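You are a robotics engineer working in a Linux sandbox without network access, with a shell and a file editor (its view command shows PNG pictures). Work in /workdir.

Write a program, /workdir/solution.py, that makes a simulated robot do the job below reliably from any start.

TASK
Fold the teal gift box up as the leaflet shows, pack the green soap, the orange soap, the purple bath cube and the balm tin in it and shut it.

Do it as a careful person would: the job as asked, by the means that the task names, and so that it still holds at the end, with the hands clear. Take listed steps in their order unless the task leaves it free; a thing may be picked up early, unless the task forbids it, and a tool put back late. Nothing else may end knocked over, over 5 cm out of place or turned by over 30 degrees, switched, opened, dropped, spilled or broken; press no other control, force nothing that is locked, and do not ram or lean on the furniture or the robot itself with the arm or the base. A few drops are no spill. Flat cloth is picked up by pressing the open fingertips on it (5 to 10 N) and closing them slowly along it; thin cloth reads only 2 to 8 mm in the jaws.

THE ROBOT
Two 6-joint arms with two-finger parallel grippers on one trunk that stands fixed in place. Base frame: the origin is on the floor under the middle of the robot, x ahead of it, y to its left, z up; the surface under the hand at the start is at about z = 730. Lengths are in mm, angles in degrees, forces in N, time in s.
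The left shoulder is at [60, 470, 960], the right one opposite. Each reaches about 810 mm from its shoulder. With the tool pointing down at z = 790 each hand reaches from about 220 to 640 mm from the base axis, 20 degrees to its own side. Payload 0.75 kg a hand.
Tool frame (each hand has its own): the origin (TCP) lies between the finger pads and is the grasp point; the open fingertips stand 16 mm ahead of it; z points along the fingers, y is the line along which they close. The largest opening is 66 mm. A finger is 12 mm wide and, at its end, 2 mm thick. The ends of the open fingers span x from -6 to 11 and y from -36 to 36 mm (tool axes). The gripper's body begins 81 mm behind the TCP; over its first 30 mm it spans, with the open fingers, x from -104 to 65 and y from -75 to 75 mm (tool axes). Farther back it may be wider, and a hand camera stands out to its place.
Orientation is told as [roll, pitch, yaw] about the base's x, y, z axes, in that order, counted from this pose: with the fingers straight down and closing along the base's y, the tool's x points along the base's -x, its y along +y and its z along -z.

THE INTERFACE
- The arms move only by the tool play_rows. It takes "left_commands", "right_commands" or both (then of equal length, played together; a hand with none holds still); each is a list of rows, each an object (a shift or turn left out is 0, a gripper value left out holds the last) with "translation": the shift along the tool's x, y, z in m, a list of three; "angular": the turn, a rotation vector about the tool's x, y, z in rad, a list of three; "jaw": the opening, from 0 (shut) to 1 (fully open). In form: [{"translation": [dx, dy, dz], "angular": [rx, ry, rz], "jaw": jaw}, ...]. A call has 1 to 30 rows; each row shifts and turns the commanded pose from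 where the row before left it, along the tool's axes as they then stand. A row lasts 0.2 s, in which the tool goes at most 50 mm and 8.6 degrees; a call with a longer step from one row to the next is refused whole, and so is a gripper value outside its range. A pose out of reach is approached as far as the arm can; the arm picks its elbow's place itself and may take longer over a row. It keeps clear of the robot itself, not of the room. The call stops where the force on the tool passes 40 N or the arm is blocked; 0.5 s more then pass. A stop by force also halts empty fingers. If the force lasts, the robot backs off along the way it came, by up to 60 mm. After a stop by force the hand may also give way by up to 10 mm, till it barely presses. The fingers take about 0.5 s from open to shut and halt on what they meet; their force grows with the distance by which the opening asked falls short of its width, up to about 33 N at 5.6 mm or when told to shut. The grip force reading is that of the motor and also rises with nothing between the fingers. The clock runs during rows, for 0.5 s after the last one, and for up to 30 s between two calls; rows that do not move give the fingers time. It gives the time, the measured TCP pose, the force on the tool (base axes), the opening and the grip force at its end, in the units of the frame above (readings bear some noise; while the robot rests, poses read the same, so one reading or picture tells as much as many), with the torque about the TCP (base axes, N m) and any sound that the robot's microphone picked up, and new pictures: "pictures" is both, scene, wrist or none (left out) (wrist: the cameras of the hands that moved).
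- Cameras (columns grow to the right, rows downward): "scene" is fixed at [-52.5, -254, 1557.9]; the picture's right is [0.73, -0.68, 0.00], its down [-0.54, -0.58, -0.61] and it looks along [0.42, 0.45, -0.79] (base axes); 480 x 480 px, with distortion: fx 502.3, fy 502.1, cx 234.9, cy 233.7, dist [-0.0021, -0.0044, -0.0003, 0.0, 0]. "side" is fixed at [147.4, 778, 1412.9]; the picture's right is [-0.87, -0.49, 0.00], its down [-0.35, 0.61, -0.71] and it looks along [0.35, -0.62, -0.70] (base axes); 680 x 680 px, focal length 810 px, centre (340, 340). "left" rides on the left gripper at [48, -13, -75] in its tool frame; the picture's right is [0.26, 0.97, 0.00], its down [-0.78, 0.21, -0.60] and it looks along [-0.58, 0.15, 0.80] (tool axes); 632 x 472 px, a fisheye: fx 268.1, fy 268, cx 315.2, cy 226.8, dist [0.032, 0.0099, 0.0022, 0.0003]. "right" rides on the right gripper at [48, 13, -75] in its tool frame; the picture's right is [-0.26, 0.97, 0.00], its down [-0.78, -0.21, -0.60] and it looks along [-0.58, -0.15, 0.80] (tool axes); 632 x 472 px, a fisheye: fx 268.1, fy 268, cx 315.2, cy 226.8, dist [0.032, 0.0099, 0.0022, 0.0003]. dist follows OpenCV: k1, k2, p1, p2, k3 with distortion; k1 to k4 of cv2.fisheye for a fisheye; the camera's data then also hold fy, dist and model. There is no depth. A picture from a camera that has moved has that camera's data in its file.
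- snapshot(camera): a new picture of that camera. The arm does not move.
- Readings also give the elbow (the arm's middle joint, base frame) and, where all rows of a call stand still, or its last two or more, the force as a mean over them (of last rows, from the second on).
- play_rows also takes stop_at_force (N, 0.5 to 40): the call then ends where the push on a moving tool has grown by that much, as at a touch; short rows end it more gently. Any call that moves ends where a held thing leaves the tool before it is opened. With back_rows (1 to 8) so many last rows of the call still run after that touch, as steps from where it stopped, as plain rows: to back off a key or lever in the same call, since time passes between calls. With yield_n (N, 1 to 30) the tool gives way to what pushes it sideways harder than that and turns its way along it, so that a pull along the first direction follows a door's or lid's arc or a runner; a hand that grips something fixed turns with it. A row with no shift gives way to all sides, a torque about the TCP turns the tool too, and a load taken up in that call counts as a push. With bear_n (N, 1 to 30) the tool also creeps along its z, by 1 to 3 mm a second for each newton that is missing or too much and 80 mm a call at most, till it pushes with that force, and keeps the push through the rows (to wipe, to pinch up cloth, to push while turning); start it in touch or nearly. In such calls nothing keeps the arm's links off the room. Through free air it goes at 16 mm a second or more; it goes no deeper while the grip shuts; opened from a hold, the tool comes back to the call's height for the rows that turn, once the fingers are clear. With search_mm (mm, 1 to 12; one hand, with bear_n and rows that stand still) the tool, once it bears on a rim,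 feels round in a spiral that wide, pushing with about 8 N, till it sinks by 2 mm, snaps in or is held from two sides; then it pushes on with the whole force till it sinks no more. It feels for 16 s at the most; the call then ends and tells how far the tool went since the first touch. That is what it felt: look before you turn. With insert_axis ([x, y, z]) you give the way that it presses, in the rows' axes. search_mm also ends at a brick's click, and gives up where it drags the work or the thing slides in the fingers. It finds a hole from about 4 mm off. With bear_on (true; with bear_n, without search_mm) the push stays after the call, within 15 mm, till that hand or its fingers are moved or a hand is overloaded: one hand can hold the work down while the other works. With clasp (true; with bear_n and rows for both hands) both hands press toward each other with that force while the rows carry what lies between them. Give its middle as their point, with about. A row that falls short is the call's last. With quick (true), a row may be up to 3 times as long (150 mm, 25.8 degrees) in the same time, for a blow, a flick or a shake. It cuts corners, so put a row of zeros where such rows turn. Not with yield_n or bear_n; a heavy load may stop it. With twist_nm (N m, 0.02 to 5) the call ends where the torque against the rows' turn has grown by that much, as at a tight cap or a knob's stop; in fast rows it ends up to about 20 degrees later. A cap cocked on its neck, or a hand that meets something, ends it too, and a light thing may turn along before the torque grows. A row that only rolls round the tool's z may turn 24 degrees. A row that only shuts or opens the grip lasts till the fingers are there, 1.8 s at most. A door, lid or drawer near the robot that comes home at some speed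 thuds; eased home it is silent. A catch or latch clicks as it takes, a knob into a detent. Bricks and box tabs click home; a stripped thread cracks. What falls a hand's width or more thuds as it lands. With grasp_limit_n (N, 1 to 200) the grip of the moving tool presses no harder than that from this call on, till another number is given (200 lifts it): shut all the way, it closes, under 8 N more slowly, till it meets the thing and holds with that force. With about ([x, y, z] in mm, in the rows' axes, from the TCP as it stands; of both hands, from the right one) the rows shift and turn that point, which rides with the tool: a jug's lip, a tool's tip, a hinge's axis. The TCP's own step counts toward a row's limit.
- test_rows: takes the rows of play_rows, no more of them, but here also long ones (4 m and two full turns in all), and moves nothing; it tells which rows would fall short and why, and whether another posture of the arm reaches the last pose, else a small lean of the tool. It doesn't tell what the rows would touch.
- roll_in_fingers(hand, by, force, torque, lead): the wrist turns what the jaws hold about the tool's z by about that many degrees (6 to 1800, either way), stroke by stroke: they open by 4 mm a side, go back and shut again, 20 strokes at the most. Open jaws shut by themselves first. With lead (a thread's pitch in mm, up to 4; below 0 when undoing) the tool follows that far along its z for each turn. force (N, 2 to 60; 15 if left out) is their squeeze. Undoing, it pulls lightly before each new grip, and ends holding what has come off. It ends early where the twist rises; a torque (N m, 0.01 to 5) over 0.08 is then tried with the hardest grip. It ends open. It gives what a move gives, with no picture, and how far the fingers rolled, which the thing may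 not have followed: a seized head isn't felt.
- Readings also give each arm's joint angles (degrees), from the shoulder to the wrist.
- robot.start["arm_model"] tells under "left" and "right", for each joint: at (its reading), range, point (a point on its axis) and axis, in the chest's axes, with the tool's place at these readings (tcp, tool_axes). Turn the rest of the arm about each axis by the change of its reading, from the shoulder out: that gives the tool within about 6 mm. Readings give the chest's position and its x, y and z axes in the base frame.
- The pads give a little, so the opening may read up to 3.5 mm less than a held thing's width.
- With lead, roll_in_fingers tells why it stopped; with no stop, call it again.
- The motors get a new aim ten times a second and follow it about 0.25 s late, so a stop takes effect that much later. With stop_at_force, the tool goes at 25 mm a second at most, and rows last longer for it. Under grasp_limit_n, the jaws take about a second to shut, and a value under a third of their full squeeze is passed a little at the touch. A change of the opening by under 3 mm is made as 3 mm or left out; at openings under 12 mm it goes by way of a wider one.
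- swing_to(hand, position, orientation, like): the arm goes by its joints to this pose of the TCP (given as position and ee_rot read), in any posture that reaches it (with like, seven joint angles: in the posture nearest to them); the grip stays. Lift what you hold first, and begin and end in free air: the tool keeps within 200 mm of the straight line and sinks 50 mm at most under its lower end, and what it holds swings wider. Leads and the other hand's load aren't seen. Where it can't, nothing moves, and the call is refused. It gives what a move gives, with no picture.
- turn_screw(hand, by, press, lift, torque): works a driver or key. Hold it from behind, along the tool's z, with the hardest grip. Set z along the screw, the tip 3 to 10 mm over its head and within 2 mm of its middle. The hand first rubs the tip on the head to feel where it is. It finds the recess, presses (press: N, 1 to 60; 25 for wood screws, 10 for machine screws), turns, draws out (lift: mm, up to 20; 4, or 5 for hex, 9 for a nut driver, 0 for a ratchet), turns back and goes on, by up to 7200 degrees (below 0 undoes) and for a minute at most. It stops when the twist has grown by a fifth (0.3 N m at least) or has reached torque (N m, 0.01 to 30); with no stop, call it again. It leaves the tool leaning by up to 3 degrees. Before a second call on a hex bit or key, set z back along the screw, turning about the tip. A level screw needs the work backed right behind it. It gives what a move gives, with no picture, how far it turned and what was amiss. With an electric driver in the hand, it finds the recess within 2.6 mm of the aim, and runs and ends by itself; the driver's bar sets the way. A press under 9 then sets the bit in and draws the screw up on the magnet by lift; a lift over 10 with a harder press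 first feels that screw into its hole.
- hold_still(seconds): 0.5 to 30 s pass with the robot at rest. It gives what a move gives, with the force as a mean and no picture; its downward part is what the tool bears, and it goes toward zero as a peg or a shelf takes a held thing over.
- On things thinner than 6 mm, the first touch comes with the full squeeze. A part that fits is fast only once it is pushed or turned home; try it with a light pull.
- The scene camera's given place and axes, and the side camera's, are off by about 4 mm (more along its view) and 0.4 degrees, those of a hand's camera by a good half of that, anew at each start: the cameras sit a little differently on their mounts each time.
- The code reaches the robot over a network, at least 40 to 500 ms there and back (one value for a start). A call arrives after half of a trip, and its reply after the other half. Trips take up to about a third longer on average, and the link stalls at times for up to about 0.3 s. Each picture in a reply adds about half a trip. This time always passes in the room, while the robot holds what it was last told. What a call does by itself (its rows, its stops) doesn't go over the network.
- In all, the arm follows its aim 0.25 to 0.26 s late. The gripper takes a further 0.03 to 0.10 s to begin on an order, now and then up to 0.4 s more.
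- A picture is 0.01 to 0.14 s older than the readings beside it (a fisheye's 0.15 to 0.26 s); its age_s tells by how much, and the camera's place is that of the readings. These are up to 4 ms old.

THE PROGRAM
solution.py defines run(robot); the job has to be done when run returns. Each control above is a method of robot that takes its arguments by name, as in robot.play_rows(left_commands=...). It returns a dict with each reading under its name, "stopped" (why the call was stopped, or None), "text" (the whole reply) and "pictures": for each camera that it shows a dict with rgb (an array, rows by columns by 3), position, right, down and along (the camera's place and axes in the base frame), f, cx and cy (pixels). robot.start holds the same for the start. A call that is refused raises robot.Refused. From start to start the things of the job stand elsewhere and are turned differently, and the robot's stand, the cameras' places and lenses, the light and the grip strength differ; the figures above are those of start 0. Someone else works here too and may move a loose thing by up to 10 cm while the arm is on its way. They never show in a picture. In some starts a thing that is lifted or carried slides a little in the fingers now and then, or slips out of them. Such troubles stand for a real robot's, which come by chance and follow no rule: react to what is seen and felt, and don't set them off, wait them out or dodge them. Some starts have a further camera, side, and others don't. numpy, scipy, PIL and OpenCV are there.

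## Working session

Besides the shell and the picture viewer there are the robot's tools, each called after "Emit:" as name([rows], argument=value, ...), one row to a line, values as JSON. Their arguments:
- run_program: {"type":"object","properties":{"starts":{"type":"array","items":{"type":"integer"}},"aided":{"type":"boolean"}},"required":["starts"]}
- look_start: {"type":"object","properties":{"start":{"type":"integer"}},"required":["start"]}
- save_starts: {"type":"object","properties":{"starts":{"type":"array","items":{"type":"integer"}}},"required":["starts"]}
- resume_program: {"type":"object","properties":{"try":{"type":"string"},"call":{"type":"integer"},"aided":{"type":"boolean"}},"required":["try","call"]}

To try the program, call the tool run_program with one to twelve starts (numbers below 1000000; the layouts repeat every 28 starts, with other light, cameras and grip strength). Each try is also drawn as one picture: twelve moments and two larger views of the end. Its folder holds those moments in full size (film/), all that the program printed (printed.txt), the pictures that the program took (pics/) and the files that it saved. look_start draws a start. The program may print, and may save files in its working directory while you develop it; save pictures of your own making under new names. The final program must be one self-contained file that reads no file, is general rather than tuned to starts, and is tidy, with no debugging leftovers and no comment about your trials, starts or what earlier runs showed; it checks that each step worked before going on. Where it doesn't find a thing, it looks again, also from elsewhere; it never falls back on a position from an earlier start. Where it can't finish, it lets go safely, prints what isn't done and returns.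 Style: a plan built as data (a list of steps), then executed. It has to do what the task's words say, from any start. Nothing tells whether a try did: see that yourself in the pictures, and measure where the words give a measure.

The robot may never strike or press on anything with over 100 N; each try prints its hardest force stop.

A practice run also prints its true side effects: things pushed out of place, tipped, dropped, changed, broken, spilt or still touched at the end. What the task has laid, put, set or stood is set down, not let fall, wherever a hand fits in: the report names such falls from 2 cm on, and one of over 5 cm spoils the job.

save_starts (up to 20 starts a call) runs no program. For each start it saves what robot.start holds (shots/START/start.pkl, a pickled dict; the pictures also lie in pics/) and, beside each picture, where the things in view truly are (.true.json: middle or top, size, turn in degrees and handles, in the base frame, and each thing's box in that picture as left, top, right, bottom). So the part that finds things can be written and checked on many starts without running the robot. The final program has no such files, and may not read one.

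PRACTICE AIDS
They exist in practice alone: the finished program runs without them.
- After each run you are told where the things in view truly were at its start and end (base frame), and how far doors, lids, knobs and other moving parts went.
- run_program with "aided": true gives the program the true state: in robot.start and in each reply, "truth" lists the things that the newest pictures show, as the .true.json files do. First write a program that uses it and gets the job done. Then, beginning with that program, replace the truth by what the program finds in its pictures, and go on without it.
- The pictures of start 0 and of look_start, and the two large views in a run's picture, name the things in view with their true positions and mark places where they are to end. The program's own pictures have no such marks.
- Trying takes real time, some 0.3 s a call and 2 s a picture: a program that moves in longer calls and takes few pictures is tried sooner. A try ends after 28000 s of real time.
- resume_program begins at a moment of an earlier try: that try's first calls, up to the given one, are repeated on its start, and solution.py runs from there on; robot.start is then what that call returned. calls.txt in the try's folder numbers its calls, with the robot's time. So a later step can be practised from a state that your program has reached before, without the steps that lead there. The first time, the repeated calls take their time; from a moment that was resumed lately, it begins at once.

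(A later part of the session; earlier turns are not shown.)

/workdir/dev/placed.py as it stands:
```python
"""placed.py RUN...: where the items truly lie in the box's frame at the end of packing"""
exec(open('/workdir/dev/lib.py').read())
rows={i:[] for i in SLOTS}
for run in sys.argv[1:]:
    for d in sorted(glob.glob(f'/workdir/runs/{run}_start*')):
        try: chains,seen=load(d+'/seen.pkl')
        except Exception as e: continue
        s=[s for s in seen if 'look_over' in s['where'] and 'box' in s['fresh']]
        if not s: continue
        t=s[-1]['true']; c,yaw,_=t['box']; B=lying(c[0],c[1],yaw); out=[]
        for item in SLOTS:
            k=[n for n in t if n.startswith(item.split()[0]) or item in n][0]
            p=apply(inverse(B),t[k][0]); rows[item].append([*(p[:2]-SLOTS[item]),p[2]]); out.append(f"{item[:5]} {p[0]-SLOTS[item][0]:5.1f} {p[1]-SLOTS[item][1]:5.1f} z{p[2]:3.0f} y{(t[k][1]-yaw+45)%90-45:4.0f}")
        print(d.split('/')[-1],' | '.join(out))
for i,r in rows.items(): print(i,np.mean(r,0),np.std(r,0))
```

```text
truly, at the end (base frame, mm): teal gift box middle [332.0, 187.0, 731.0], turned 1.0 degrees; green soap middle [300.0, 167.0, 741.0], turned 91.0 degrees; teal gift box inside top [332.0, 189.0, 732.0], turned 1.0 degrees; orange soap middle [364.0, 167.0, 741.0], turned 92.0 degrees; purple bath cube middle [297.0, 223.0, 741.0], turned 91.0 degrees; balm tin middle [362.0, 222.0, 741.0], turned 135.0 degrees; teal gift box wall top middle [332.0, 130.0, 785.0], turned to 88.3 degrees (shut 90.0, open 0.0); teal gift box lid middle [332.0, 193.0, 784.0], turned to 93.3 degrees (shut 90.0, open 0.0); teal gift box lid flap middle [332.0, 136.0, 760.0], turned to 86.6 degrees (shut 90.0, open 0.0); teal gift box inner wall middle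 [332.0, 133.0, 759.0], turned to 90.9 degrees (shut 90.0, open 0.0); teal gift box front wall middle [332.0, 128.0, 758.0], turned to 89.5 degrees (shut 90.0, open 0.0); teal gift box left lid wing middle [245.0, 189.0, 764.0], turned to 92.5 degrees (shut 90.0, open 0.0); teal gift box left side middle [240.0, 186.0, 758.0], turned to 89.6 degrees (shut 90.0, open 0.0); teal gift box left back ear middle [268.0, 244.0, 758.0], turned to 89.5 degrees (shut 90.0, open 0.0); teal gift box back wall middle [331.0, 248.0, 758.0], turned to 87.8 degrees (shut 90.0, open 0.0); teal gift box right lid wing middle [419.0, 191.0, 764.0], turned to 89.7 degrees (shut 90.0, open 0.0)
truly, parts that move: teal gift box front wall turns from 90 (shut) to 0 (open) degrees: -0 at the start, -2.1 to 90.5 on the way, 89.5 at the end; teal gift box wall top turns from 90 (shut) to 0 (open) degrees: -0 at the start, -2.4 to 89.9 on the way, 88.3 at the end; teal gift box right front ear turns from 90 (shut) to 0 (open) degrees: -0 at the start, -11.3 to 148 on the way, 89.6 at the end; teal gift box inner wall turns from 90 (shut) to 0 (open) degrees: -0 at the start, -0 to 135.6 on the way, 90.9 at the end; teal gift box right side turns from 90 (shut) to 0 (open) degrees: -0 at the start, -0 to 146.3 on the way, 89.7 at the end; teal gift box left front ear turns from 90 (shut) to 0 (open) degrees: -0 at the start, -7.9 to 150.2 on the way, 89.6 at the end; teal gift box back wall turns from 90 (shut) to 0 (open) degrees: -0 at the start, -2.5 to 90.5 on the way, 87.8 at the end; teal gift box right back ear turns from 90 (shut) to 0 (open) degrees: 0 at the start, -11.5 to 151.2 on the way, 89.5 at the end
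stand up the lid flap: the jaws didn't shut on the card
stand up the lid flap: the jaws didn't shut on the card
The box is folded, packed and shut.

start 98: the program ran to its end; ended at 1400 s after 723 calls; force stops 0; side effects: none; picture: runs/079_start98/film.png
truly, at the start (base frame, mm): teal gift box middle [367.0, 320.0, 731.0], turned -107.0 degrees; green soap middle [360.0, -62.0, 747.0], turned 18.0 degrees; teal gift box inside top [368.0, 320.0, 732.0], turned -107.0 degrees; orange soap middle [463.0, -123.0, 747.0], turned 11.0 degrees; purple bath cube middle [443.0, -41.0, 747.0], turned 20.0 degrees; balm tin middle [380.0, -143.0, 747.0], turned 14.0 degrees; bamboo soap board middle [412.0, -92.0, 734.0], turned 14.0 degrees; teal gift box right side middle [333.0, 207.0, 731.0], turned to -0.0 degrees (shut 90.0, open 0.0); teal gift box right back ear middle [416.0, 183.0, 731.0], turned to 0.0 degrees (shut 90.0, open 0.0); teal gift box right front ear middle [250.0, 232.0, 731.0], turned to -0.0 degrees (shut 90.0, open 0.0); teal gift box back wall middle [450.0, 295.0, 731.0], turned to -0.0 degrees (shut 90.0, open 0.0); teal gift box front wall middle [284.0, 345.0, 731.0], turned to -0.0 degrees (shut 90.0, open 0.0); teal gift box right lid wing middle [502.0, 168.0, 731.0], turned to 0.0 degrees (shut 90.0, open 0.0); teal gift box wall top middle [256.0, 354.0, 731.0], turned to -0.0 degrees (shut 90.0, open 0.0); teal gift box lid middle [530.0, 271.0, 731.0], turned to -0.0 degrees (shut 90.0, open 0.0); teal gift box inner wall middle [228.0, 362.0, 731.0], turned to -0.0 degrees (shut 90.0, open 0.0)
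truly, at the end (base frame, mm): teal gift box middle [334.0, 185.0, 731.0], turned 1.0 degrees; green soap middle [302.0, 164.0, 741.0], turned 90.0 degrees; teal gift box inside top [334.0, 186.0, 732.0], turned 1.0 degrees; orange soap middle [365.0, 173.0, 741.0], turned 91.0 degrees; teal gift box left lid wing middle [246.0, 186.0, 764.0], turned to 89.3 degrees (shut 90.0, open 0.0); teal gift box wall top middle [335.0, 127.0, 785.0], turned to 94.9 degrees (shut 90.0, open 0.0); teal gift box left front ear middle [273.0, 126.0, 758.0], turned to 89.6 degrees (shut 90.0, open 0.0); teal gift box lid middle [334.0, 190.0, 784.0], turned to 93.5 degrees (shut 90.0, open 0.0); teal gift box left side middle [243.0, 183.0, 758.0], turned to 89.8 degrees (shut 90.0, open 0.0); teal gift box lid flap middle [335.0, 133.0, 759.0], turned to 86.4 degrees (shut 90.0, open 0.0); teal gift box inner wall middle [335.0, 130.0, 758.0], turned to 84.3 degrees (shut 90.0, open 0.0); teal gift box front wall middle [335.0, 125.0, 758.0], turned to 89.5 degrees (shut 90.0, open 0.0); teal gift box left back ear middle [270.0, 241.0, 758.0], turned to 89.5 degrees (shut 90.0, open 0.0); teal gift box back wall middle [333.0, 245.0, 758.0], turned to 87.8 degrees (shut 90.0, open 0.0); teal gift box right lid wing middle [421.0, 189.0, 764.0], turned to 89.6 degrees (shut 90.0, open 0.0); teal gift box right side middle [425.0, 187.0, 758.0], turned to 89.8 degrees (shut 90.0, open 0.0)
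truly, parts that move: teal gift box right side turns from 90 (shut) to 0 (open) degrees: -0 at the start, -0 to 147 on the way, 89.8 at the end; teal gift box right back ear turns from 90 (shut) to 0 (open) degrees: 0 at the start, -12.9 to 150.2 on the way, 89.5 at the end; teal gift box right front ear turns from 90 (shut) to 0 (open) degrees: -0 at the start, -12.7 to 149 on the way, 89.6 at the end; teal gift box back wall turns from 90 (shut) to 0 (open) degrees: -0 at the start, -2.4 to 87.8 on the way, 87.8 at the end; teal gift box front wall turns from 90 (shut) to 0 (open) degrees: -0 at the start, -1.7 to 90.5 on the way, 89.5 at the end; teal gift box right lid wing turns from 90 (shut) to 0 (open) degrees: 0 at the start, 0 to 160.4 on the way, 89.6 at the end; teal gift box wall top turns from 90 (shut) to 0 (open) degrees: -0 at the start, -2.3 to 96.3 on the way, 94.9 at the end; teal gift box lid turns from 90 (shut) to 0 (open) degrees: -0 at the start, -2.5 to 93.5 on the way, 93.5 at the end
stand up the left lid wing: the jaws didn't shut on the card
stand up the lid flap: the jaws didn't shut on the card
pack the orange soap: the orange soap isn't where it was
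The box is folded, packed and shut.

start 100: the program ran to its end; ended at 1471 s after 728 calls; force stops 0; side effects: none; picture: runs/079_start100/film.png
truly, at the start (base frame, mm): teal gift box middle [381.0, 276.0, 731.0], turned 39.0 degrees; green soap middle [395.0, -92.0, 747.0], turned 70.0 degrees; teal gift box inside top [380.0, 277.0, 732.0], turned 39.0 degrees; orange soap middle [507.0, -47.0, 747.0], turned 63.0 degrees; purple bath cube middle [430.0, -13.0, 747.0], turned 72.0 degrees; balm tin middle [472.0, -126.0, 747.0], turned 66.0 degrees; teal gift box front wall middle [436.0, 209.0, 731.0], turned to -0.0 degrees (shut 90.0, open 0.0); teal gift box back wall middle [326.0, 343.0, 731.0], turned to -0.0 degrees (shut 90.0, open 0.0); teal gift box wall top middle [454.0, 186.0, 731.0], turned to 0.0 degrees (shut 90.0, open 0.0); teal gift box left side middle [290.0, 202.0, 731.0], turned to -0.0 degrees (shut 90.0, open 0.0); teal gift box right side middle [473.0, 351.0, 731.0], turned to -0.0 degrees (shut 90.0, open 0.0); teal gift box inner wall middle [473.0, 164.0, 731.0], turned to 0.0 degrees (shut 90.0, open 0.0); teal gift box left front ear middle [344.0, 135.0, 731.0], turned to -0.0 degrees (shut 90.0, open 0.0); teal gift box right front ear middle [527.0, 283.0, 731.0], turned to -0.0 degrees (shut 90.0, open 0.0); teal gift box left back ear middle [236.0, 268.0, 731.0], turned to 0.0 degrees (shut 90.0, open 0.0); teal gift box right back ear middle [418.0, 417.0, 731.0], turned to 0.0 degrees (shut 90.0, open 0.0)
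truly, at the end (base frame, mm): teal gift box middle [346.0, 183.0, 731.0], turned 0.0 degrees; green soap middle [315.0, 163.0, 741.0], turned -89.0 degrees; teal gift box inside top [346.0, 184.0, 732.0], turned 0.0 degrees; orange soap middle [373.0, 162.0, 741.0], turned 90.0 degrees; purple bath cube middle [313.0, 218.0, 741.0], turned 180.0 degrees; balm tin middle [375.0, 221.0, 741.0], turned 127.0 degrees; teal gift box wall top middle [346.0, 125.0, 785.0], turned to 91.2 degrees (shut 90.0, open 0.0); teal gift box left lid wing middle [259.0, 186.0, 764.0], turned to 91.5 degrees (shut 90.0, open 0.0); teal gift box lid middle [346.0, 189.0, 784.0], turned to 93.1 degrees (shut 90.0, open 0.0); teal gift box left front ear middle [284.0, 126.0, 758.0], turned to 89.6 degrees (shut 90.0, open 0.0); teal gift box left side middle [254.0, 183.0, 758.0], turned to 89.6 degrees (shut 90.0, open 0.0); teal gift box lid flap middle [346.0, 132.0, 760.0], turned to 86.7 degrees (shut 90.0, open 0.0); teal gift box inner wall middle [346.0, 128.0, 758.0], turned to 88.0 degrees (shut 90.0, open 0.0); teal gift box front wall middle [346.0, 123.0, 758.0], turned to 89.5 degrees (shut 90.0, open 0.0); teal gift box left back ear middle [283.0, 240.0, 758.0], turned to 89.5 degrees (shut 90.0, open 0.0); teal gift box back wall middle [345.0, 244.0, 758.0], turned to 87.8 degrees (shut 90.0, open 0.0)
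truly, parts that move: teal gift box front wall turns from 90 (shut) to 0 (open) degrees: -0 at the start, -1.5 to 90.5 on the way, 89.5 at the end; teal gift box back wall turns from 90 (shut) to 0 (open) degrees: -0 at the start, -2.1 to 90.5 on the way, 87.8 at the end; teal gift box wall top turns from 90 (shut) to 0 (open) degrees: 0 at the start, -2.5 to 92.8 on the way, 91.2 at the end; teal gift box left side turns from 90 (shut) to 0 (open) degrees: -0 at the start, -0 to 146.1 on the way, 89.6 at the end; teal gift box right side turns from 90 (shut) to 0 (open) degrees: -0 at the start, -0 to 144.8 on the way, 89.5 at the end; teal gift box inner wall turns from 90 (shut) to 0 (open) degrees: 0 at the start, 0 to 137.1 on the way, 88 at the end; teal gift box left front ear turns from 90 (shut) to 0 (open) degrees: -0 at the start, -10.8 to 150.4 on the way, 89.6 at the end; teal gift box right front ear turns from 90 (shut) to 0 (open) degrees: -0 at the start, -8 to 150.2 on the way, 89.6 at the end
The box is folded, packed and shut.

start 101: the program ran to its end; ended at 1747 s after 868 calls; force stops 0; side effects: none; picture: runs/079_start101/film.png
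truly, at the start (base frame, mm): teal gift box middle [468.0, 186.0, 731.0], turned -13.0 degrees; green soap middle [426.0, -84.0, 747.0], turned -59.0 degrees; teal gift box inside top [468.0, 188.0, 732.0], turned -13.0 degrees; orange soap middle [391.0, -199.0, 747.0], turned -66.0 degrees; purple bath cube middle [466.0, -160.0, 747.0], turned -57.0 degrees; balm tin middle [352.0, -122.0, 747.0], turned -63.0 degrees; bamboo soap board middle [409.0, -141.0, 734.0], turned -63.0 degrees; teal gift box left front ear middle [334.0, 129.0, 731.0], turned to -0.0 degrees (shut 90.0, open 0.0); teal gift box front wall middle [449.0, 102.0, 731.0], turned to -0.0 degrees (shut 90.0, open 0.0); teal gift box left side middle [353.0, 213.0, 731.0], turned to -0.0 degrees (shut 90.0, open 0.0); teal gift box wall top middle [442.0, 73.0, 731.0], turned to -0.0 degrees (shut 90.0, open 0.0); teal gift box inner wall middle [435.0, 45.0, 731.0], turned to 0.0 degrees (shut 90.0, open 0.0); teal gift box left back ear middle [373.0, 297.0, 731.0], turned to 0.0 degrees (shut 90.0, open 0.0); teal gift box back wall middle [488.0, 271.0, 731.0], turned to -0.0 degrees (shut 90.0, open 0.0); teal gift box right front ear middle [563.0, 75.0, 731.0], turned to -0.0 degrees (shut 90.0, open 0.0); teal gift box right side middle [583.0, 160.0, 731.0], turned to -0.0 degrees (shut 90.0, open 0.0)
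truly, at the end (base frame, mm): teal gift box middle [340.0, 190.0, 731.0], turned 1.0 degrees; green soap middle [310.0, 180.0, 741.0], turned 91.0 degrees; teal gift box inside top [340.0, 191.0, 732.0], turned 1.0 degrees; orange soap middle [374.0, 168.0, 741.0], turned 91.0 degrees; teal gift box right lid wing middle [427.0, 194.0, 763.0], turned to 90.7 degrees (shut 90.0, open 0.0); teal gift box lid middle [340.0, 195.0, 783.0], turned to 94.0 degrees (shut 90.0, open 0.0); teal gift box right side middle [431.0, 191.0, 758.0], turned to 89.7 degrees (shut 90.0, open 0.0); teal gift box wall top middle [340.0, 132.0, 785.0], turned to 94.3 degrees (shut 90.0, open 0.0); teal gift box right back ear middle [401.0, 248.0, 758.0], turned to 89.5 degrees (shut 90.0, open 0.0); teal gift box lid flap middle [340.0, 138.0, 758.0], turned to 85.9 degrees (shut 90.0, open 0.0); teal gift box inner wall middle [340.0, 135.0, 758.0], turned to 84.9 degrees (shut 90.0, open 0.0); teal gift box front wall middle [340.0, 130.0, 758.0], turned to 89.5 degrees (shut 90.0, open 0.0); teal gift box back wall middle [339.0, 250.0, 758.0], turned to 87.9 degrees (shut 90.0, open 0.0); teal gift box left back ear middle [277.0, 246.0, 757.0], turned to 89.5 degrees (shut 90.0, open 0.0); teal gift box left lid wing middle [252.0, 191.0, 763.0], turned to 89.2 degrees (shut 90.0, open 0.0); teal gift box left side middle [249.0, 188.0, 758.0], turned to 90.7 degrees (shut 90.0, open 0.0)
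truly, parts that move: teal gift box left front ear turns from 90 (shut) to 0 (open) degrees: -0 at the start, -9.2 to 150.5 on the way, 89.6 at the end; teal gift box front wall turns from 90 (shut) to 0 (open) degrees: -0 at the start, -0.4 to 90.6 on the way, 89.5 at the end; teal gift box left side turns from 90 (shut) to 0 (open) degrees: -0 at the start, -0 to 145.3 on the way, 90.7 at the end; teal gift box wall top turns from 90 (shut) to 0 (open) degrees: -0 at the start, -3.1 to 96.8 on the way, 94.3 at the end; teal gift box inner wall turns from 90 (shut) to 0 (open) degrees: 0 at the start, 0 to 141.4 on the way, 84.9 at the end; teal gift box left back ear turns from 90 (shut) to 0 (open) degrees: 0 at the start, -9.5 to 153.1 on the way, 89.5 at the end; teal gift box back wall turns from 90 (shut) to 0 (open) degrees: -0 at the start, -2.2 to 90.5 on the way, 87.9 at the end; teal gift box right front ear turns from 90 (shut) to 0 (open) degrees: -0 at the start, -12.2 to 148 on the way, 89.6 at the end
The box is folded, packed and shut.

start 102: the program ran to its end; ended at 1575 s after 726 calls; force stops 0; side effects: none; picture: runs/079_start102/film.png
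truly, at the start (base frame, mm): teal gift box middle [340.0, 207.0, 731.0], turned -58.0 degrees; green soap middle [436.0, -104.0, 747.0], turned -112.0 degrees; teal gift box inside top [341.0, 208.0, 732.0], turned -58.0 degrees; orange soap middle [322.0, -144.0, 747.0], turned -119.0 degrees; purple bath cube middle [398.0, -181.0, 747.0], turned -110.0 degrees; balm tin middle [361.0, -67.0, 747.0], turned -116.0 degrees; bamboo soap board middle [379.0, -124.0, 734.0], turned -116.0 degrees; teal gift box right front ear middle [330.0, 61.0, 731.0], turned to -0.0 degrees (shut 90.0, open 0.0); teal gift box front wall middle [267.0, 161.0, 731.0], turned to -0.0 degrees (shut 90.0, open 0.0); teal gift box wall top middle [242.0, 145.0, 731.0], turned to -0.0 degrees (shut 90.0, open 0.0); teal gift box inner wall middle [217.0, 129.0, 731.0], turned to -0.0 degrees (shut 90.0, open 0.0); teal gift box right side middle [403.0, 107.0, 731.0], turned to -0.0 degrees (shut 90.0, open 0.0); teal gift box back wall middle [413.0, 254.0, 731.0], turned to -0.0 degrees (shut 90.0, open 0.0); teal gift box left front ear middle [204.0, 260.0, 731.0], turned to -0.0 degrees (shut 90.0, open 0.0); teal gift box left side middle [276.0, 307.0, 731.0], turned to -0.0 degrees (shut 90.0, open 0.0); teal gift box right back ear middle [475.0, 154.0, 731.0], turned to 0.0 degrees (shut 90.0, open 0.0)
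truly, at the end (base frame, mm): teal gift box middle [336.0, 190.0, 731.0], turned 2.0 degrees; green soap middle [308.0, 172.0, 741.0], turned 93.0 degrees; teal gift box inside top [336.0, 191.0, 732.0], turned 2.0 degrees; orange soap middle [366.0, 171.0, 741.0], turned -90.0 degrees; purple bath cube middle [305.0, 226.0, 741.0], turned -179.0 degrees; balm tin middle [366.0, 224.0, 741.0], turned 34.0 degrees; teal gift box wall top middle [338.0, 133.0, 785.0], turned to 93.6 degrees (shut 90.0, open 0.0); teal gift box left lid wing middle [250.0, 191.0, 763.0], turned to 93.3 degrees (shut 90.0, open 0.0); teal gift box lid middle [336.0, 196.0, 783.0], turned to 94.3 degrees (shut 90.0, open 0.0); teal gift box left side middle [246.0, 188.0, 758.0], turned to 90.3 degrees (shut 90.0, open 0.0); teal gift box inner wall middle [338.0, 136.0, 758.0], turned to 85.7 degrees (shut 90.0, open 0.0); teal gift box lid flap middle [338.0, 139.0, 758.0], turned to 85.6 degrees (shut 90.0, open 0.0); teal gift box front wall middle [338.0, 130.0, 758.0], turned to 89.5 degrees (shut 90.0, open 0.0); teal gift box left back ear middle [273.0, 246.0, 758.0], turned to 89.5 degrees (shut 90.0, open 0.0); teal gift box back wall middle [335.0, 251.0, 758.0], turned to 87.9 degrees (shut 90.0, open 0.0); teal gift box right lid wing middle [424.0, 196.0, 763.0], turned to 90.0 degrees (shut 90.0, open 0.0)
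truly, parts that move: teal gift box right front ear turns from 90 (shut) to 0 (open) degrees: -0 at the start, -7.5 to 150.5 on the way, 89.6 at the end; teal gift box front wall turns from 90 (shut) to 0 (open) degrees: -0 at the start, -3.1 to 90.5 on the way, 89.5 at the end; teal gift box wall top turns from 90 (shut) to 0 (open) degrees: -0 at the start, -1.5 to 94.8 on the way, 93.6 at the end; teal gift box inner wall turns from 90 (shut) to 0 (open) degrees: -0 at the start, -0 to 143.6 on the way, 85.7 at the end; teal gift box right side turns from 90 (shut) to 0 (open) degrees: -0 at the start, -0 to 144.5 on the way, 90.1 at the end; teal gift box back wall turns from 90 (shut) to 0 (open) degrees: -0 at the start, -2.6 to 90.5 on the way, 87.9 at the end; teal gift box left front ear turns from 90 (shut) to 0 (open) degrees: -0 at the start, -9.6 to 149.5 on the way, 89.6 at the end; teal gift box left side turns from 90 (shut) to 0 (open) degrees: -0 at the start, -0 to 145.5 on the way, 90.3 at the end
stand up the lid flap: the jaws didn't shut on the card
pack the purple bath cube: the purple bath cube has slipped out
The box is folded, packed and shut.

start 104: the program ran to its end; ended at 1546 s after 699 calls; force stops 0; side effects: none; picture: runs/079_start104/film.png
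truly, at the start (base frame, mm): teal gift box middle [446.0, 228.0, 731.0], turned -37.0 degrees; green soap middle [346.0, -216.0, 747.0], turned 156.0 degrees; teal gift box inside top [447.0, 229.0, 732.0], turned -37.0 degrees; orange soap middle [309.0, -102.0, 747.0], turned 149.0 degrees; purple bath cube middle [270.0, -176.0, 747.0], turned 158.0 degrees; balm tin middle [385.0, -142.0, 747.0], turned 152.0 degrees; teal gift box front wall middle [393.0, 159.0, 731.0], turned to -0.0 degrees (shut 90.0, open 0.0); teal gift box wall top middle [375.0, 136.0, 731.0], turned to 0.0 degrees (shut 90.0, open 0.0); teal gift box inner wall middle [358.0, 113.0, 731.0], turned to 0.0 degrees (shut 90.0, open 0.0); teal gift box right front ear middle [487.0, 88.0, 731.0], turned to -0.0 degrees (shut 90.0, open 0.0); teal gift box left front ear middle [300.0, 231.0, 731.0], turned to -0.0 degrees (shut 90.0, open 0.0); bamboo soap board middle [328.0, -159.0, 734.0], turned 152.0 degrees; teal gift box right side middle [540.0, 156.0, 731.0], turned to -0.0 degrees (shut 90.0, open 0.0); teal gift box left side middle [352.0, 300.0, 731.0], turned to -0.0 degrees (shut 90.0, open 0.0); teal gift box back wall middle [499.0, 297.0, 731.0], turned to -0.0 degrees (shut 90.0, open 0.0); teal gift box right back ear middle [592.0, 225.0, 731.0], turned to 0.0 degrees (shut 90.0, open 0.0)
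truly, at the end (base frame, mm): teal gift box middle [336.0, 185.0, 731.0], turned 0.0 degrees; green soap middle [305.0, 164.0, 741.0], turned -87.0 degrees; teal gift box inside top [336.0, 187.0, 732.0], turned 0.0 degrees; orange soap middle [369.0, 168.0, 741.0], turned -88.0 degrees; purple bath cube middle [307.0, 222.0, 741.0], turned 1.0 degrees; balm tin middle [367.0, 219.0, 741.0], turned -118.0 degrees; teal gift box left lid wing middle [249.0, 188.0, 764.0], turned to 90.6 degrees (shut 90.0, open 0.0); teal gift box wall top middle [336.0, 128.0, 785.0], turned to 90.1 degrees (shut 90.0, open 0.0); teal gift box lid middle [336.0, 191.0, 784.0], turned to 93.2 degrees (shut 90.0, open 0.0); teal gift box left front ear middle [274.0, 128.0, 758.0], turned to 89.6 degrees (shut 90.0, open 0.0); teal gift box left side middle [245.0, 185.0, 758.0], turned to 89.6 degrees (shut 90.0, open 0.0); teal gift box lid flap middle [336.0, 134.0, 760.0], turned to 86.7 degrees (shut 90.0, open 0.0); teal gift box inner wall middle [336.0, 131.0, 758.0], turned to 89.1 degrees (shut 90.0, open 0.0); teal gift box front wall middle [336.0, 126.0, 758.0], turned to 89.5 degrees (shut 90.0, open 0.0); teal gift box left back ear middle [273.0, 242.0, 758.0], turned to 89.5 degrees (shut 90.0, open 0.0); teal gift box back wall middle [336.0, 246.0, 758.0], turned to 87.8 degrees (shut 90.0, open 0.0)
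truly, parts that move: teal gift box front wall turns from 90 (shut) to 0 (open) degrees: -0 at the start, -2.5 to 90.5 on the way, 89.5 at the end; teal gift box wall top turns from 90 (shut) to 0 (open) degrees: 0 at the start, -3 to 91.5 on the way, 90.1 at the end; teal gift box inner wall turns from 90 (shut) to 0 (open) degrees: 0 at the start, 0 to 137.2 on the way, 89.1 at the end; teal gift box right front ear turns from 90 (shut) to 0 (open) degrees: -0 at the start, -12.8 to 148.3 on the way, 89.6 at the end; teal gift box left front ear turns from 90 (shut) to 0 (open) degrees: -0 at the start, -8.9 to 151.4 on the way, 89.6 at the end; teal gift box right side turns from 90 (shut) to 0 (open) degrees: -0 at the start, -0 to 147 on the way, 89.9 at the end; teal gift box left side turns from 90 (shut) to 0 (open) degrees: -0 at the start, -0 to 145.1 on the way, 89.6 at the end; teal gift box back wall turns from 90 (shut) to 0 (open) degrees: -0 at the start, -2.4 to 90.5 on the way, 87.8 at the end
The box is folded, packed and shut.

start 105: the program ran to its end; ended at 1426 s after 686 calls; force stops 0; side effects: none; picture: runs/079_start105/film.png
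truly, at the start (base frame, mm): teal gift box middle [449.0, 206.0, 731.0], turned -23.0 degrees; green soap middle [346.0, -134.0, 747.0], turned 20.0 degrees; teal gift box inside top [450.0, 207.0, 732.0], turned -23.0 degrees; orange soap middle [453.0, -191.0, 747.0], turned 13.0 degrees; purple bath cube middle [429.0, -110.0, 747.0], turned 22.0 degrees; balm tin middle [370.0, -215.0, 747.0], turned 16.0 degrees; teal gift box left front ear middle [307.0, 172.0, 731.0], turned to -0.0 degrees (shut 90.0, open 0.0); teal gift box wall top middle [404.0, 99.0, 731.0], turned to 0.0 degrees (shut 90.0, open 0.0); teal gift box inner wall middle [393.0, 72.0, 731.0], turned to 0.0 degrees (shut 90.0, open 0.0); teal gift box front wall middle [416.0, 126.0, 731.0], turned to -0.0 degrees (shut 90.0, open 0.0); bamboo soap board middle [400.0, -162.0, 734.0], turned 16.0 degrees; teal gift box left side middle [340.0, 252.0, 731.0], turned to -0.0 degrees (shut 90.0, open 0.0); teal gift box right front ear middle [524.0, 80.0, 731.0], turned to -0.0 degrees (shut 90.0, open 0.0); teal gift box left back ear middle [374.0, 331.0, 731.0], turned to 0.0 degrees (shut 90.0, open 0.0); teal gift box back wall middle [483.0, 286.0, 731.0], turned to -0.0 degrees (shut 90.0, open 0.0); teal gift box right side middle [558.0, 160.0, 731.0], turned to -0.0 degrees (shut 90.0, open 0.0)
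truly, at the end (base frame, mm): teal gift box middle [342.0, 183.0, 731.0], turned 0.0 degrees; green soap middle [313.0, 168.0, 741.0], turned 89.0 degrees; teal gift box inside top [342.0, 184.0, 732.0], turned 0.0 degrees; purple bath cube middle [310.0, 219.0, 741.0], turned 0.0 degrees; teal gift box wall top middle [342.0, 126.0, 785.0], turned to 94.3 degrees (shut 90.0, open 0.0); teal gift box left lid wing middle [255.0, 186.0, 764.0], turned to 93.0 degrees (shut 90.0, open 0.0); teal gift box left front ear middle [280.0, 126.0, 758.0], turned to 89.6 degrees (shut 90.0, open 0.0); teal gift box lid middle [342.0, 189.0, 784.0], turned to 93.5 degrees (shut 90.0, open 0.0); teal gift box left side middle [251.0, 183.0, 758.0], turned to 89.9 degrees (shut 90.0, open 0.0); teal gift box lid flap middle [342.0, 132.0, 759.0], turned to 86.3 degrees (shut 90.0, open 0.0); teal gift box inner wall middle [342.0, 129.0, 758.0], turned to 84.9 degrees (shut 90.0, open 0.0); teal gift box front wall middle [342.0, 123.0, 758.0], turned to 89.5 degrees (shut 90.0, open 0.0); teal gift box left back ear middle [279.0, 241.0, 758.0], turned to 89.5 degrees (shut 90.0, open 0.0); teal gift box back wall middle [342.0, 244.0, 758.0], turned to 87.8 degrees (shut 90.0, open 0.0); teal gift box right lid wing middle [429.0, 186.0, 764.0], turned to 90.4 degrees (shut 90.0, open 0.0); teal gift box right side middle [433.0, 183.0, 758.0], turned to 90.2 degrees (shut 90.0, open 0.0)
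truly, parts that move: teal gift box left front ear turns from 90 (shut) to 0 (open) degrees: -0 at the start, -8.4 to 148.3 on the way, 89.6 at the end; teal gift box wall top turns from 90 (shut) to 0 (open) degrees: 0 at the start, -3.3 to 96 on the way, 94.3 at the end; teal gift box inner wall turns from 90 (shut) to 0 (open) degrees: 0 at the start, 0 to 141.1 on the way, 84.9 at the end; teal gift box front wall turns from 90 (shut) to 0 (open) degrees: -0 at the start, -2.8 to 90.6 on the way, 89.5 at the end; teal gift box left side turns from 90 (shut) to 0 (open) degrees: -0 at the start, -0 to 144.9 on the way, 89.9 at the end; teal gift box right front ear turns from 90 (shut) to 0 (open) degrees: -0 at the start, -11.1 to 148.1 on the way, 89.6 at the end; teal gift box left back ear turns from 90 (shut) to 0 (open) degrees: 0 at the start, -8.7 to 149 on the way, 89.5 at the end; teal gift box back wall turns from 90 (shut) to 0 (open) degrees: -0 at the start, -2.3 to 90.5 on the way, 87.8 at the end
The box is folded, packed and shut.
```

```bash
cd /workdir && grep -h "sees_box" runs/079_start*/trace.txt | awk '{print $6}' | sort -n | awk '{a[NR]=$1} END {print NR, a[1],a[2],a[3],a[4],a[5],a[6],a[7],a[8],a[int(NR/2)]}'; grep -c wipe_off runs/079_start*/trace.txt; grep -H "sees_box" runs/079_start*/trace.txt | grep LOST | cut -c1-220; python3 dev/placed.py 079; grep -H "FAILED" runs/079_start*/trace.txt | cut -c1-230
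```

```text
134 0.00 0.00 0.63 0.70 0.70 0.74 0.74 0.74 0.84
runs/079_start100/trace.txt:0
runs/079_start101/trace.txt:3
runs/079_start102/trace.txt:0
runs/079_start104/trace.txt:0
runs/079_start105/trace.txt:0
runs/079_start91/trace.txt:0
runs/079_start92/trace.txt:3
runs/079_start93/trace.txt:0
runs/079_start95/trace.txt:0
runs/079_start96/trace.txt:0
runs/079_start97/trace.txt:0
runs/079_start98/trace.txt:0
runs/079_start101/trace.txt:590 t1168    look l stand_up>lever>sees_box:943 0.00 LOST rbe=81/86 lbe=88 rlw=94 llw=20/14~14 @428 174 -2 moved[0. 0. 0.] err[-5.5  2.2  2.3]
runs/079_start92/trace.txt:490 t1066    look l stand_up>lever>sees_box:943 0.00 LOST rbe=87 lbe=87 rlw=95 llw=24/30~14 @428 176 -1 moved[0. 0. 0.] err[-9.4 -1.6  0.8]
079_start100 balm   -1.7   3.5 z 10 y  37 | purpl  -1.6  -0.6 z 10 y   0 | orang  -3.6   0.5 z 10 y   0 | green   0.4   1.5 z 10 y   1
079_start101 balm    2.0   2.0 z 10 y  28 | purpl   0.0   1.0 z 10 y   1 | orang   2.0   1.0 z 10 y   1 | green   0.0  13.0 z 10 y   0
079_start102 balm    0.6  -1.5 z 10 y  32 | purpl   0.6   1.5 z 10 y  -1 | orang  -1.4   1.5 z 10 y  -2 | green   2.7   4.5 z 10 y   1
079_start104 balm    0.4   0.6 z 10 y -28 | purpl   2.4   1.5 z 10 y   1 | orang   1.3   4.6 z 10 y   2 | green  -0.6   1.4 z 10 y   3
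079_start105 balm   -0.7   3.5 z 10 y -44 | purpl   2.4   0.5 z 10 y   0 | orang   0.4   1.5 z 10 y   0 | green   4.3   6.5 z 10 y  -1
079_start91 balm    0.7   4.1 z 10 y  30 | purpl   4.7   2.1 z 10 y  -2 | orang   1.6   4.1 z 10 y   1 | green   2.4  10.0 z 10 y  -1
079_start92 balm   -1.0   0.0 z 10 y -16 | purpl   2.0  -1.0 z 10 y   1 | orang   2.0   4.0 z 10 y  -1 | green   0.0   0.0 z 10 y  -2
079_start93 balm   -0.7   5.5 z 10 y  -2 | purpl   0.4   1.5 z 10 y   1 | orang   2.4  -1.4 z 10 y   1 | green  -1.6  -1.6 z 10 y  -2
079_start95 balm   -0.4   2.5 z 10 y  44 | purpl   1.6   1.5 z 10 y   1 | orang  -2.4   0.5 z 10 y  -2 | green   1.7   4.5 z 10 y  -1
079_start96 balm   -4.0   3.0 z 10 y -22 | purpl  -1.0   0.0 z 10 y  -1 | orang   0.0   3.0 z 10 y   1 | green  -2.0   1.0 z 10 y  -1
079_start97 balm   -0.2   0.1 z 10 y  44 | purpl  -3.3   2.8 z 10 y   0 | orang   1.7   1.1 z 10 y   2 | green  -0.3   1.9 z 10 y   1
079_start98 balm    0.0   2.0 z 10 y -15 | purpl   3.0  -4.0 z 10 y   0 | orang   2.0  10.0 z 10 y   0 | green   0.0   1.0 z 10 y  -1
balm tin [-0.4  2.1 10.2] [1.4 1.9 0. ]
purple bath cube [ 0.9  0.6 10.2] [2.1 1.7 0. ]
orange soap [ 0.5  2.5 10.2] [1.9 2.8 0. ]
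green soap [ 0.6  3.6 10.2] [1.8 4.1 0. ]
runs/079_start102/trace.txt:479 t1022 FAILED Failed("the jaws didn't shut on the card") ['stand_up:1487', 'bend:1449', 'pinch:1198', 'grip_card:1156']
runs/079_start102/trace.txt:590 t1272 FAILED Failed('the purple bath cube has slipped out') ['pack:2053', 'set_down:2020']
runs/079_start92/trace.txt:324 t720 FAILED Failed('the right hand is held off its place') ['fold_front:1724', 'roll_over:1650', 'check_place:860']
runs/079_start93/trace.txt:307 t759 FAILED Failed("the inner wall wasn't caught") ['fold_front:1724', 'roll_over:1654']
runs/079_start96/trace.txt:394 t811 FAILED Failed("the jaws didn't shut on the card") ['stand_up:1487', 'bend:1449', 'pinch:1198', 'grip_card:1156']
runs/079_start97/trace.txt:501 t1072 FAILED Failed("the jaws didn't shut on the card") ['stand_up:1487', 'bend:1449', 'pinch:1198', 'grip_card:1156']
runs/079_start97/trace.txt:530 t1126 FAILED Failed("the jaws didn't shut on the card") ['stand_up:1487', 'bend:1449', 'pinch:1198', 'grip_card:1156']
runs/079_start98/trace.txt:421 t806 FAILED Failed("the jaws didn't shut on the card") ['stand_up:1487', 'bend:1449', 'pinch:1198', 'grip_card:1156']
runs/079_start98/trace.txt:493 t938 FAILED Failed("the jaws didn't shut on the card") ['stand_up:1487', 'bend:1449', 'pinch:1198', 'grip_card:1156']
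runs/079_start98/trace.txt:632 t1212 FAILED Failed("the orange soap isn't where it was") ['pack:2050', 'take:1998']
```

```bash
cd /workdir && sed -n 212,400p src/h_folding.py
```

```text
def at_front(rig, u, z, roll, lean=4.0, opening=0.0):
    """The right hand at the front wall, rolled toward its shoulder; its outer fingertip is u inside the crease, z over it."""
    return rig.world.box() @ tool(-25, u - 59.6, z, 0, lean, -roll) @ shift(y=opening / 2)


def hold_base(rig):
    hold(rig, LEFT, tool(0, 25, CARD / 2, 90, 0, 26), 11, above=75, height=120)


def start_front(rig):
    """Lifts the front wall part way by the inner wall, while the left hand holds the base."""
    world = rig.world

    def at(angle, out=33.0):
        slope = 55 + 0.12 * angle
        _, y, z = polar(53.9, angle) + polar(4.9, angle + 3) + polar(out, slope)
        return at_front(rig, -y, z, 90 - slope, 2)

    hold_base(rig)
    start = world.angle("front wall")
    approach(rig, RIGHT, lambda: at(start, 90), 64)
    rig.move(RIGHT, at(start, 55))
    rig.settle(RIGHT, lambda: at(start))
    grip_card(rig, RIGHT)
    world.expect("front wall", 18, 9)
    world.expect("wall top", 3, 2)
    world.expect("inner wall", max(world.angle("inner wall"), 22), 9)
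    world.loosen(4, 1.5)
    rig.follow(RIGHT, [at(a) for a in steps(start, 55, 7)], push=3 * Z, hold=1)
    rig.wait(4)
    rig.follow(RIGHT, [at(a) for a in steps(55, 30, 8)])
    rig.release(RIGHT, 30)
    rig.move(RIGHT, at(30, 80), jaw=OPEN)
    rig.withdraw(LEFT, height=130)


def curl(rig):
    """Overbends the inner wall toward the base, so that it stays about square to the front wall."""
    world = rig.world

    def at(slope, flip, least, depth=22.0):
        wall = np.interp(slope, (105, 135), (world.angle("front wall"), 2))
        _, y, z = polar(53.9, wall) + polar(4.9, wall + 8) + polar(53 - depth, slope)
        return world.crease("front wall") @ over(y, z, flip, 0, max(slope, least) - 90)

    def slope():
        return sum(map(world.angle, FRONT))

    stance = rig.easiest(LEFT, {(flip, least): 12 * least for flip in (0, 180) for least in (70, 76, 82, 88)}, lambda stance: [
        at(slope(), *stance, -20), *(at(a, *stance) for a in np.linspace(slope(), 145, 5))])
    approach(rig, LEFT, lambda: at(slope(), *stance, -20), 48, 120)
    rig.settle(LEFT, lambda: at(slope(), *stance))
    grip_card(rig, LEFT)
    there, back = steps(slope(), 145, 5), steps(145, 110, 6)
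    world.attempt("inner wall", 72, 12)
    world.doubt(6, "front wall")
    world.loosen(6, 2.5)
    rig.follow(LEFT, [at(a, *stance) for a in there], push=-Z, hold=1)
    rig.wait(5)
    rig.follow(LEFT, [at(a, *stance) for a in back])
    rig.release(LEFT, 22)
    rig.follow(LEFT, line(rig.goal(LEFT), at(110, *stance, -25)))
    rig.withdraw(LEFT, height=140)


def roll_over(rig):
    """The right hand pushes the front wall up, reaches over it and draws the inner wall down against it."""
    world, inward, wide, upright = rig.world, rig.world.box()[:3, 1], 50.0, 77.0

    def upper(u, z, opening=0.0):
        roll = np.interp(z, (8, 24), (32, 44))
        return at_front(rig, u - opening * cos(roll), z - opening * sin(roll), roll, 4, opening)

    def ridge(angle):
        return -58 * cos(angle), 58 * sin(angle)

    def outside(z, angle):
        return -z * cos(angle) / sin(angle) - CARD / 2

    def drawing(slope):
        """The outer finger rests on the front wall and the upper one on the inner wall, which is at this slope."""
        angle, out = np.interp(slope, (-60, -10), (86, upright)), np.interp(slope, (-70, -30, 0, 30), (31, 32, 35, 42))
        roll, lean = np.interp(slope, (-70, -30, 0), (20, 34, 44)), np.interp(slope, (-70, 0), (-20, 4))
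        u, z = ridge(angle) + (polar(out, slope) + polar(2, slope + 90))[1:]
        low = 25.0
        for _ in range(4):
            opening = (u - outside(low, angle)) / cos(roll)
            low = z - opening * sin(roll)
        return at_front(rig, outside(low, angle), low, roll, lean, opening), opening

    hold_base(rig)
    approach(rig, RIGHT, lambda: upper(-110, 70), OPEN, 110)
    rig.stay(RIGHT, jaw=0, hold=0, grasp_limit_n=200)
    start = min(world.angle("front wall"), upright - 10)
    u, low = ridge(start)[0], max(ridge(start)[1] - 12, 8)
    rig.move(RIGHT, upper(u - 40, low + 20))
    rig.settle(RIGHT, lambda: upper(u - 22, low))
    for panel, angle, spread in zip(FRONT, (60, 15, 85), (25, 12, 20)):
        world.expect(panel, angle, spread)
    world.doubt(4, *SIDES)
    angles = steps(start, upright - 5, 4)
    widths = [np.clip(1.6 * (a - 38), 0, wide) * (a > 45.5) for a in angles]
    rig.move(RIGHT, upper(u - 4, low), step=6)
    rig.follow(RIGHT, [upper(ridge(a)[0] - 1, max(low, ridge(a)[1] - 10), w) for a, w in zip(angles, widths)],
               jaw=widths, push=inward)
    crossing = vec((-19, 52, 58), (-19, 60, 64), (-17, 65, 66), (-11, 70, 66), (-3, 73, 64), (4, 75, 58), (8, 75, 52), (11, 75, 47))
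    rig.follow(RIGHT, [upper(*point) for point in crossing], jaw=crossing[:, 2], hold=1)
    for slopes in np.array_split(steps(35, -68, 5), 4):
        poses, widths = zip(*map(drawing, slopes))
        rig.follow(RIGHT, poses, jaw=widths, push=-2 * Z, hold=1)
        rig.check_place(RIGHT, 16)
    rig.stay(RIGHT, jaw=0, hold=2)
    rig.withdraw(LEFT)
    if not 3 < rig.arms[RIGHT].width < 10:
        raise Failed("the inner wall wasn't caught")
    pull = np.clip(world.x[1] - 150, 0, 70)
    while pull > 0 and crowding(rig, vec(*[(x, -60 - pull, 0) for x in range(-90, 91, 30)]), world.x[None, BOX])[0] > 8:
        pull -= 5
    rig.move(RIGHT, shift(*-pull * inward) @ rig.goal(RIGHT), step=8, push=-2 * Z, hold=1)
    world.put(shift(*-pull * inward) @ world.box(), 5, 2)
    rig.move(RIGHT, clamp(rig, -20), swing=3, push=-3 * Z, hold=2)


def clamp(rig, lean, z=24.0, opening=6.0):
    """The right hand astride the rolled wall, as upright as its reach allows."""
    def at(roll):
        return at_front(rig, 2.25 - opening / 2, z, roll, lean, opening)

    return at(rig.easiest(RIGHT, {roll: 12 * roll for roll in range(3, 25, 3)}, lambda roll: [at(roll)]))


def clamp_again(rig):
    """Takes the rolled wall between the right fingers from above."""
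    approach(rig, RIGHT, lambda: shift(*10 * rig.world.box()[:3, 1]) @ clamp(rig, -20, 85, 50), 50)
    rig.settle(RIGHT, lambda: shift(*14 * rig.world.box()[:3, 1]) @ clamp(rig, -20, 24, 50))
    rig.move(RIGHT, clamp(rig, -20), step=5, jaw=0, hold=3)


def press_tabs(rig):
    """With the inner wall held in lightly, one left fingertip presses the wall's top until the tabs click home."""
    world = rig.world
    for panel, angle in zip(FRONT, (90, 55, 125)):
        world.expect(panel, angle, 2)
    for panel in NAMES[1:5]:
        world.expect(panel, 89, 1)
    rig.stay(RIGHT, jaw=12, hold=1)
    here = rig.goal(RIGHT)
    rig.follow(RIGHT, rig.within_reach(RIGHT, line(here, turn(world.box()[:3, 1], -11, here[:3, 3]) @ here, swing=3)))
    rig.stay(RIGHT, jaw=0, hold=4, grasp_limit_n=5, push=-Z)
    place = tool(72, -56, 54, 90, 8, 18) @ shift(y=-34)
    world.loosen(4, 2)
    approach(rig, LEFT, lambda: world.box() @ shift(10, 30, 40) @ place, OPEN, 150)
    rig.settle(LEFT, lambda: world.box() @ shift(z=12) @ place, 2)
    for force in (8, 14, 20, 25, 28):
        rig.move(LEFT, world.box() @ place, push=-force * Z, finger=34, hold=4)
        if rig.clicks > 1:
            break
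    rig.release(RIGHT, 24)
    rig.move(LEFT, shift(z=5) @ rig.tip(LEFT), step=3)
    rig.move(LEFT, shift(0, 40, 50) @ rig.goal(LEFT))
    rig.withdraw(RIGHT)
    world.loosen(5, 2)
    if rig.clicks:
        world.lock(*NAMES[1:5], *FRONT)
    for panel, angle, spread in zip(FRONT, (75, 35, 100), (20, 12, 15)):
        world.expect(panel, angle, spread)


def fold_front(rig):
    """One stroke toward a front wall that is up, rolled over and locked."""
    wall, top, inner = map(rig.world.angle, FRONT)
    if wall + top + inner < LIFTED + 1:
        lever(rig, "inner wall")
    elif wall > 75:
        clamp_again(rig)
        press_tabs(rig)
    else:
        make_room(rig, "front")
        if wall < 13:
            start_front(rig)
        elif top + inner < 62:
            curl(rig)
        else:
            rig.clicks = 0
            roll_over(rig)
            press_tabs(rig)
    inspect(rig)
```

```bash
cd /workdir && for s in 101 92; do grep -A6 "sees_box.*LOST" runs/079_start$s/trace.txt | cut -c1-170; done; for s in 101 91 100; do echo == $s; awk '/## pack the green/{f=1} /## look the/{f=0} f' runs/079_start$s/trace.txt | grep -v look | tail -14 | cut -c1-120; done
```

```text
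590 t1168    look l stand_up>lever>sees_box:943 0.00 LOST rbe=81/86 lbe=88 rlw=94 llw=20/14~14 @428 174 -2 moved[0. 0. 0.] err[-5.5  2.2  2.3]
591 t1171 L stand_up>lever>wipe_off:1360 9 [-110  185   20][23  0 90] e[ 2 -1  2] F[3 1 4] w65.8
592 t1173 L stand_up>lever>wipe_off:1360 6 [-113  185    6][ 0  0 90] e[ 1 -2  1] F[ 8 -2 -8] w65.8
593 t1175 L stand_up>lever>wipe_off:1360 9 [-113  184   75][ 0  0 90] e[ 1 -2  0] F[ 0  0 -8] w65.8
594 t1180 L stand_up>inspect>travel:905 18 [-33  20 161][0 0 2] e[-1 -1  2] F[-8  7 -1] w65.8
595 t1180    look l stand_up>inspect:1118 0.89  rbe=81/86 lbe=88 rlw=94 llw=15 @434 169 -4 moved[ 6.4 -5.5 -2. ] err[ 0.9 -3.3  0.4]
595 t1180 ## stand up the left lid wing | rbe=81/86 lbe=88 rlw=94 llw=15 @434 169 -4
490 t1066    look l stand_up>lever>sees_box:943 0.00 LOST rbe=87 lbe=87 rlw=95 llw=24/30~14 @428 176 -1 moved[0. 0. 0.] err[-9.4 -1.6  0.8]
491 t1070 L stand_up>lever>wipe_off:1360 9 [-112  187   19][23  0 90] e[0 1 1] F[4 0 4] w65.5
492 t1072 L stand_up>lever>wipe_off:1360 6 [-113  188    5][ 0  0 90] e[1 1 0] F[ 7 -3 -7] w65.5
493 t1075 L stand_up>lever>wipe_off:1360 9 [-115  187   74][ 0  0 90] e[-1  0  0] F[-1  1 -7] w65.5
494 t1080 L stand_up>inspect>travel:905 18 [-33  22 160][0 0 1] e[-1  1  0] F[-8  7 -1] w65.5
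495 t1080    look l stand_up>inspect:1118 0.93  rbe=86 lbe=87 rlw=95 llw=23 @438 175 -3 moved[10.  -1.7 -1.5] err[ 0.7 -3.3 -0.7]
495 t1080 ## stand up the left lid wing | rbe=86 lbe=87 rlw=95 llw=23 @438 175 -3
== 101
807 t1610 R pack>take>travel:905 14 [  92 -203   70][  0 -15 -60] e[1 1 2] F[3 4 4] w66.0
809 t1612 R pack>take:2001 1 [  91 -203   59][  0 -15 -61] e[-1  0  1] F[3 3 3] w47.0
810 t1613 R pack>take>settle:951 5 [  89 -204   30][ -1 -16 -60] e[-2 -1 -2] F[ -8 -10   3] w47.0
811 t1615 R pack>take>settle:951 3 [  90 -202   31][  0 -15 -60] e[-1  1 -2] F[-10 -13   2] w47.0
812 t1617 R pack>take:2004 7 [  92 -200   18][  1 -15 -61] e[1 3 2] F[2 3 3] w47.0
813 t1618 R pack>take:2004 6 [  93 -200    7][  0 -16 -61] e[2 3 5] F[-6 -7  9] w47.4
814 t1620 R pack>take:2009 2 [  91 -202   13][  0 -16 -61] e[0 1 3] F[ 9 10 -6] w47.0
815 t1623 R pack>take:2010 6 [  92 -200   16][  0 -15 -60] e[1 2 5] F[2 2 0] w32.4
816 t1629 R pack>set_down>travel:905 27 [-29 -10  70][  0 -16  90] e[2 1 0] F[ -7 -13   1] w32.4
818 t1632 R pack>set_down>settle:951 7 [-30  -4  28][  0 -16  90] e[1 1 0] F[ -8 -18   2] w32.4
819 t1634 R pack>set_down:2030 9 [-30   0  11][ -1 -16  90] e[1 4 8] F[ -5 -10   5] w32.4
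820 t1636 R pack>set_down>release:806 2 [-30   0  11][ -1 -16  90] e[1 4 8] F[ 5  8 -2] w44.4
821 t1637 R pack>set_down:2032 5 [-32  -4  70][ -1 -16  90] e[-1  0  0] F[ 2  4 -6] w44.4
822 t1639 R pack>set_down>release:806 2 [-33  -4  71][  0 -16  90] e[-2  0  1] F[-1 -1 -5] w66.0
== 91
765 t1490 R locate>hover>travel:905 20 [  61 -449  171][0 0 2] e[1 1 2] F[10  4  0] w65.9
767 t1497 R pack>take>travel:905 24 [  69 -442   69][  0 -15 131] e[-1  0  1] F[3 0 4] w65.9
769 t1499 R pack>take:2001 1 [  71 -442   57][  0 -16 131] e[-2  1 -1] F[-8 -1  3] w47.0
770 t1501 R pack>take>settle:951 5 [  71 -442   33][  0 -16 131] e[-2  1  1] F[2 0 4] w47.0
771 t1503 R pack>take:2004 7 [  71 -443   16][  0 -16 131] e[-2  0  0] F[2 1 4] w47.0
772 t1505 R pack>take:2004 6 [  72 -443    7][  0 -16 131] e[-1 -1  5] F[-10  -4  18] w46.6
773 t1506 R pack>take:2009 2 [  72 -444   10][  0 -16 131] e[-1 -1 -1] F[ 6  2 -8] w47.0
774 t1508 R pack>take:2010 6 [  72 -445   11][  0 -15 131] e[-1 -2  0] F[ 6  1 -1] w32.3
775 t1513 R pack>set_down>travel:905 19 [-35 -13  67][  0 -15  90] e[-4 -1 -3] F[ -9 -17   1] w32.3
777 t1516 R pack>set_down>settle:951 7 [-32  -7  28][  0 -15  90] e[-1  0  0] F[ -7 -15   3] w32.3
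778 t1518 R pack>set_down:2030 9 [-30  -4   6][  0 -16  90] e[1 4 3] F[4 8 7] w32.3
779 t1519 R pack>set_down>release:806 2 [-31  -5   3][  0 -16  90] e[0 2 0] F[2 7 4] w44.2
780 t1521 R pack>set_down:2032 5 [-31  -6  67][  0 -16  90] e[ 0  1 -3] F[ 2  4 -6] w44.2
781 t1522 R pack>set_down>release:806 2 [-31  -7  69][  0 -15  90] e[ 0  0 -1] F[ 0  0 -6] w65.9
== 100
669 t1336 R pack>take:2001 1 [  50 -209   59][   0  -18 -108] e[0 1 0] F[2 3 4] w47.0
670 t1338 R pack>take>settle:951 5 [  53 -210   33][   0  -18 -108] e[3 0 0] F[2 4 4] w47.0
671 t1339 R pack>take>settle:951 3 [  53 -210   32][   0  -18 -108] e[ 2  0 -1] F[2 2 4] w47.0
672 t1342 R pack>take:2004 7 [  51 -211   15][   0  -18 -108] e[ 0 -1 -1] F[-1 -2  3] w47.0
673 t1343 R pack>take:2004 6 [  52 -210    9][   0  -18 -108] e[1 0 6] F[-12 -15  12] w46.6
674 t1344 R pack>take:2009 2 [  51 -210   10][   0  -18 -107] e[ 0  0 -1] F[ 8 11 -7] w47.0
675 t1347 R pack>take:2010 6 [  50 -211   11][   0  -19 -107] e[ 0 -1  0] F[10 12  0] w32.3
676 t1354 R pack>set_down>travel:905 30 [-34 -10  69][  0 -18  90] e[-3  1 -2] F[ -8 -16   2] w32.3
677 t1355 R pack>set_down>travel:905 3 [-33  -8  70][  0 -19  90] e[-2  3 -1] F[2 6 4] w32.3
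679 t1358 R pack>set_down>settle:951 7 [-32  -7  28][  0 -19  90] e[-1  0  0] F[-1 -4  2] w32.3
680 t1360 R pack>set_down:2030 9 [-32  -6   4][  0 -19  90] e[-1  1  1] F[ -6 -14   5] w32.3
681 t1361 R pack>set_down>release:806 2 [-31  -5   4][  0 -19  90] e[0 2 0] F[-2 -2  4] w44.4
682 t1363 R pack>set_down:2032 5 [-33  -7  66][  0 -18  90] e[-2  0 -4] F[-1 -1 -6] w44.4
683 t1364 R pack>set_down>release:806 2 [-33  -7  68][  0 -18  90] e[-2  0 -2] F[ 3  6 -6] w65.9
```

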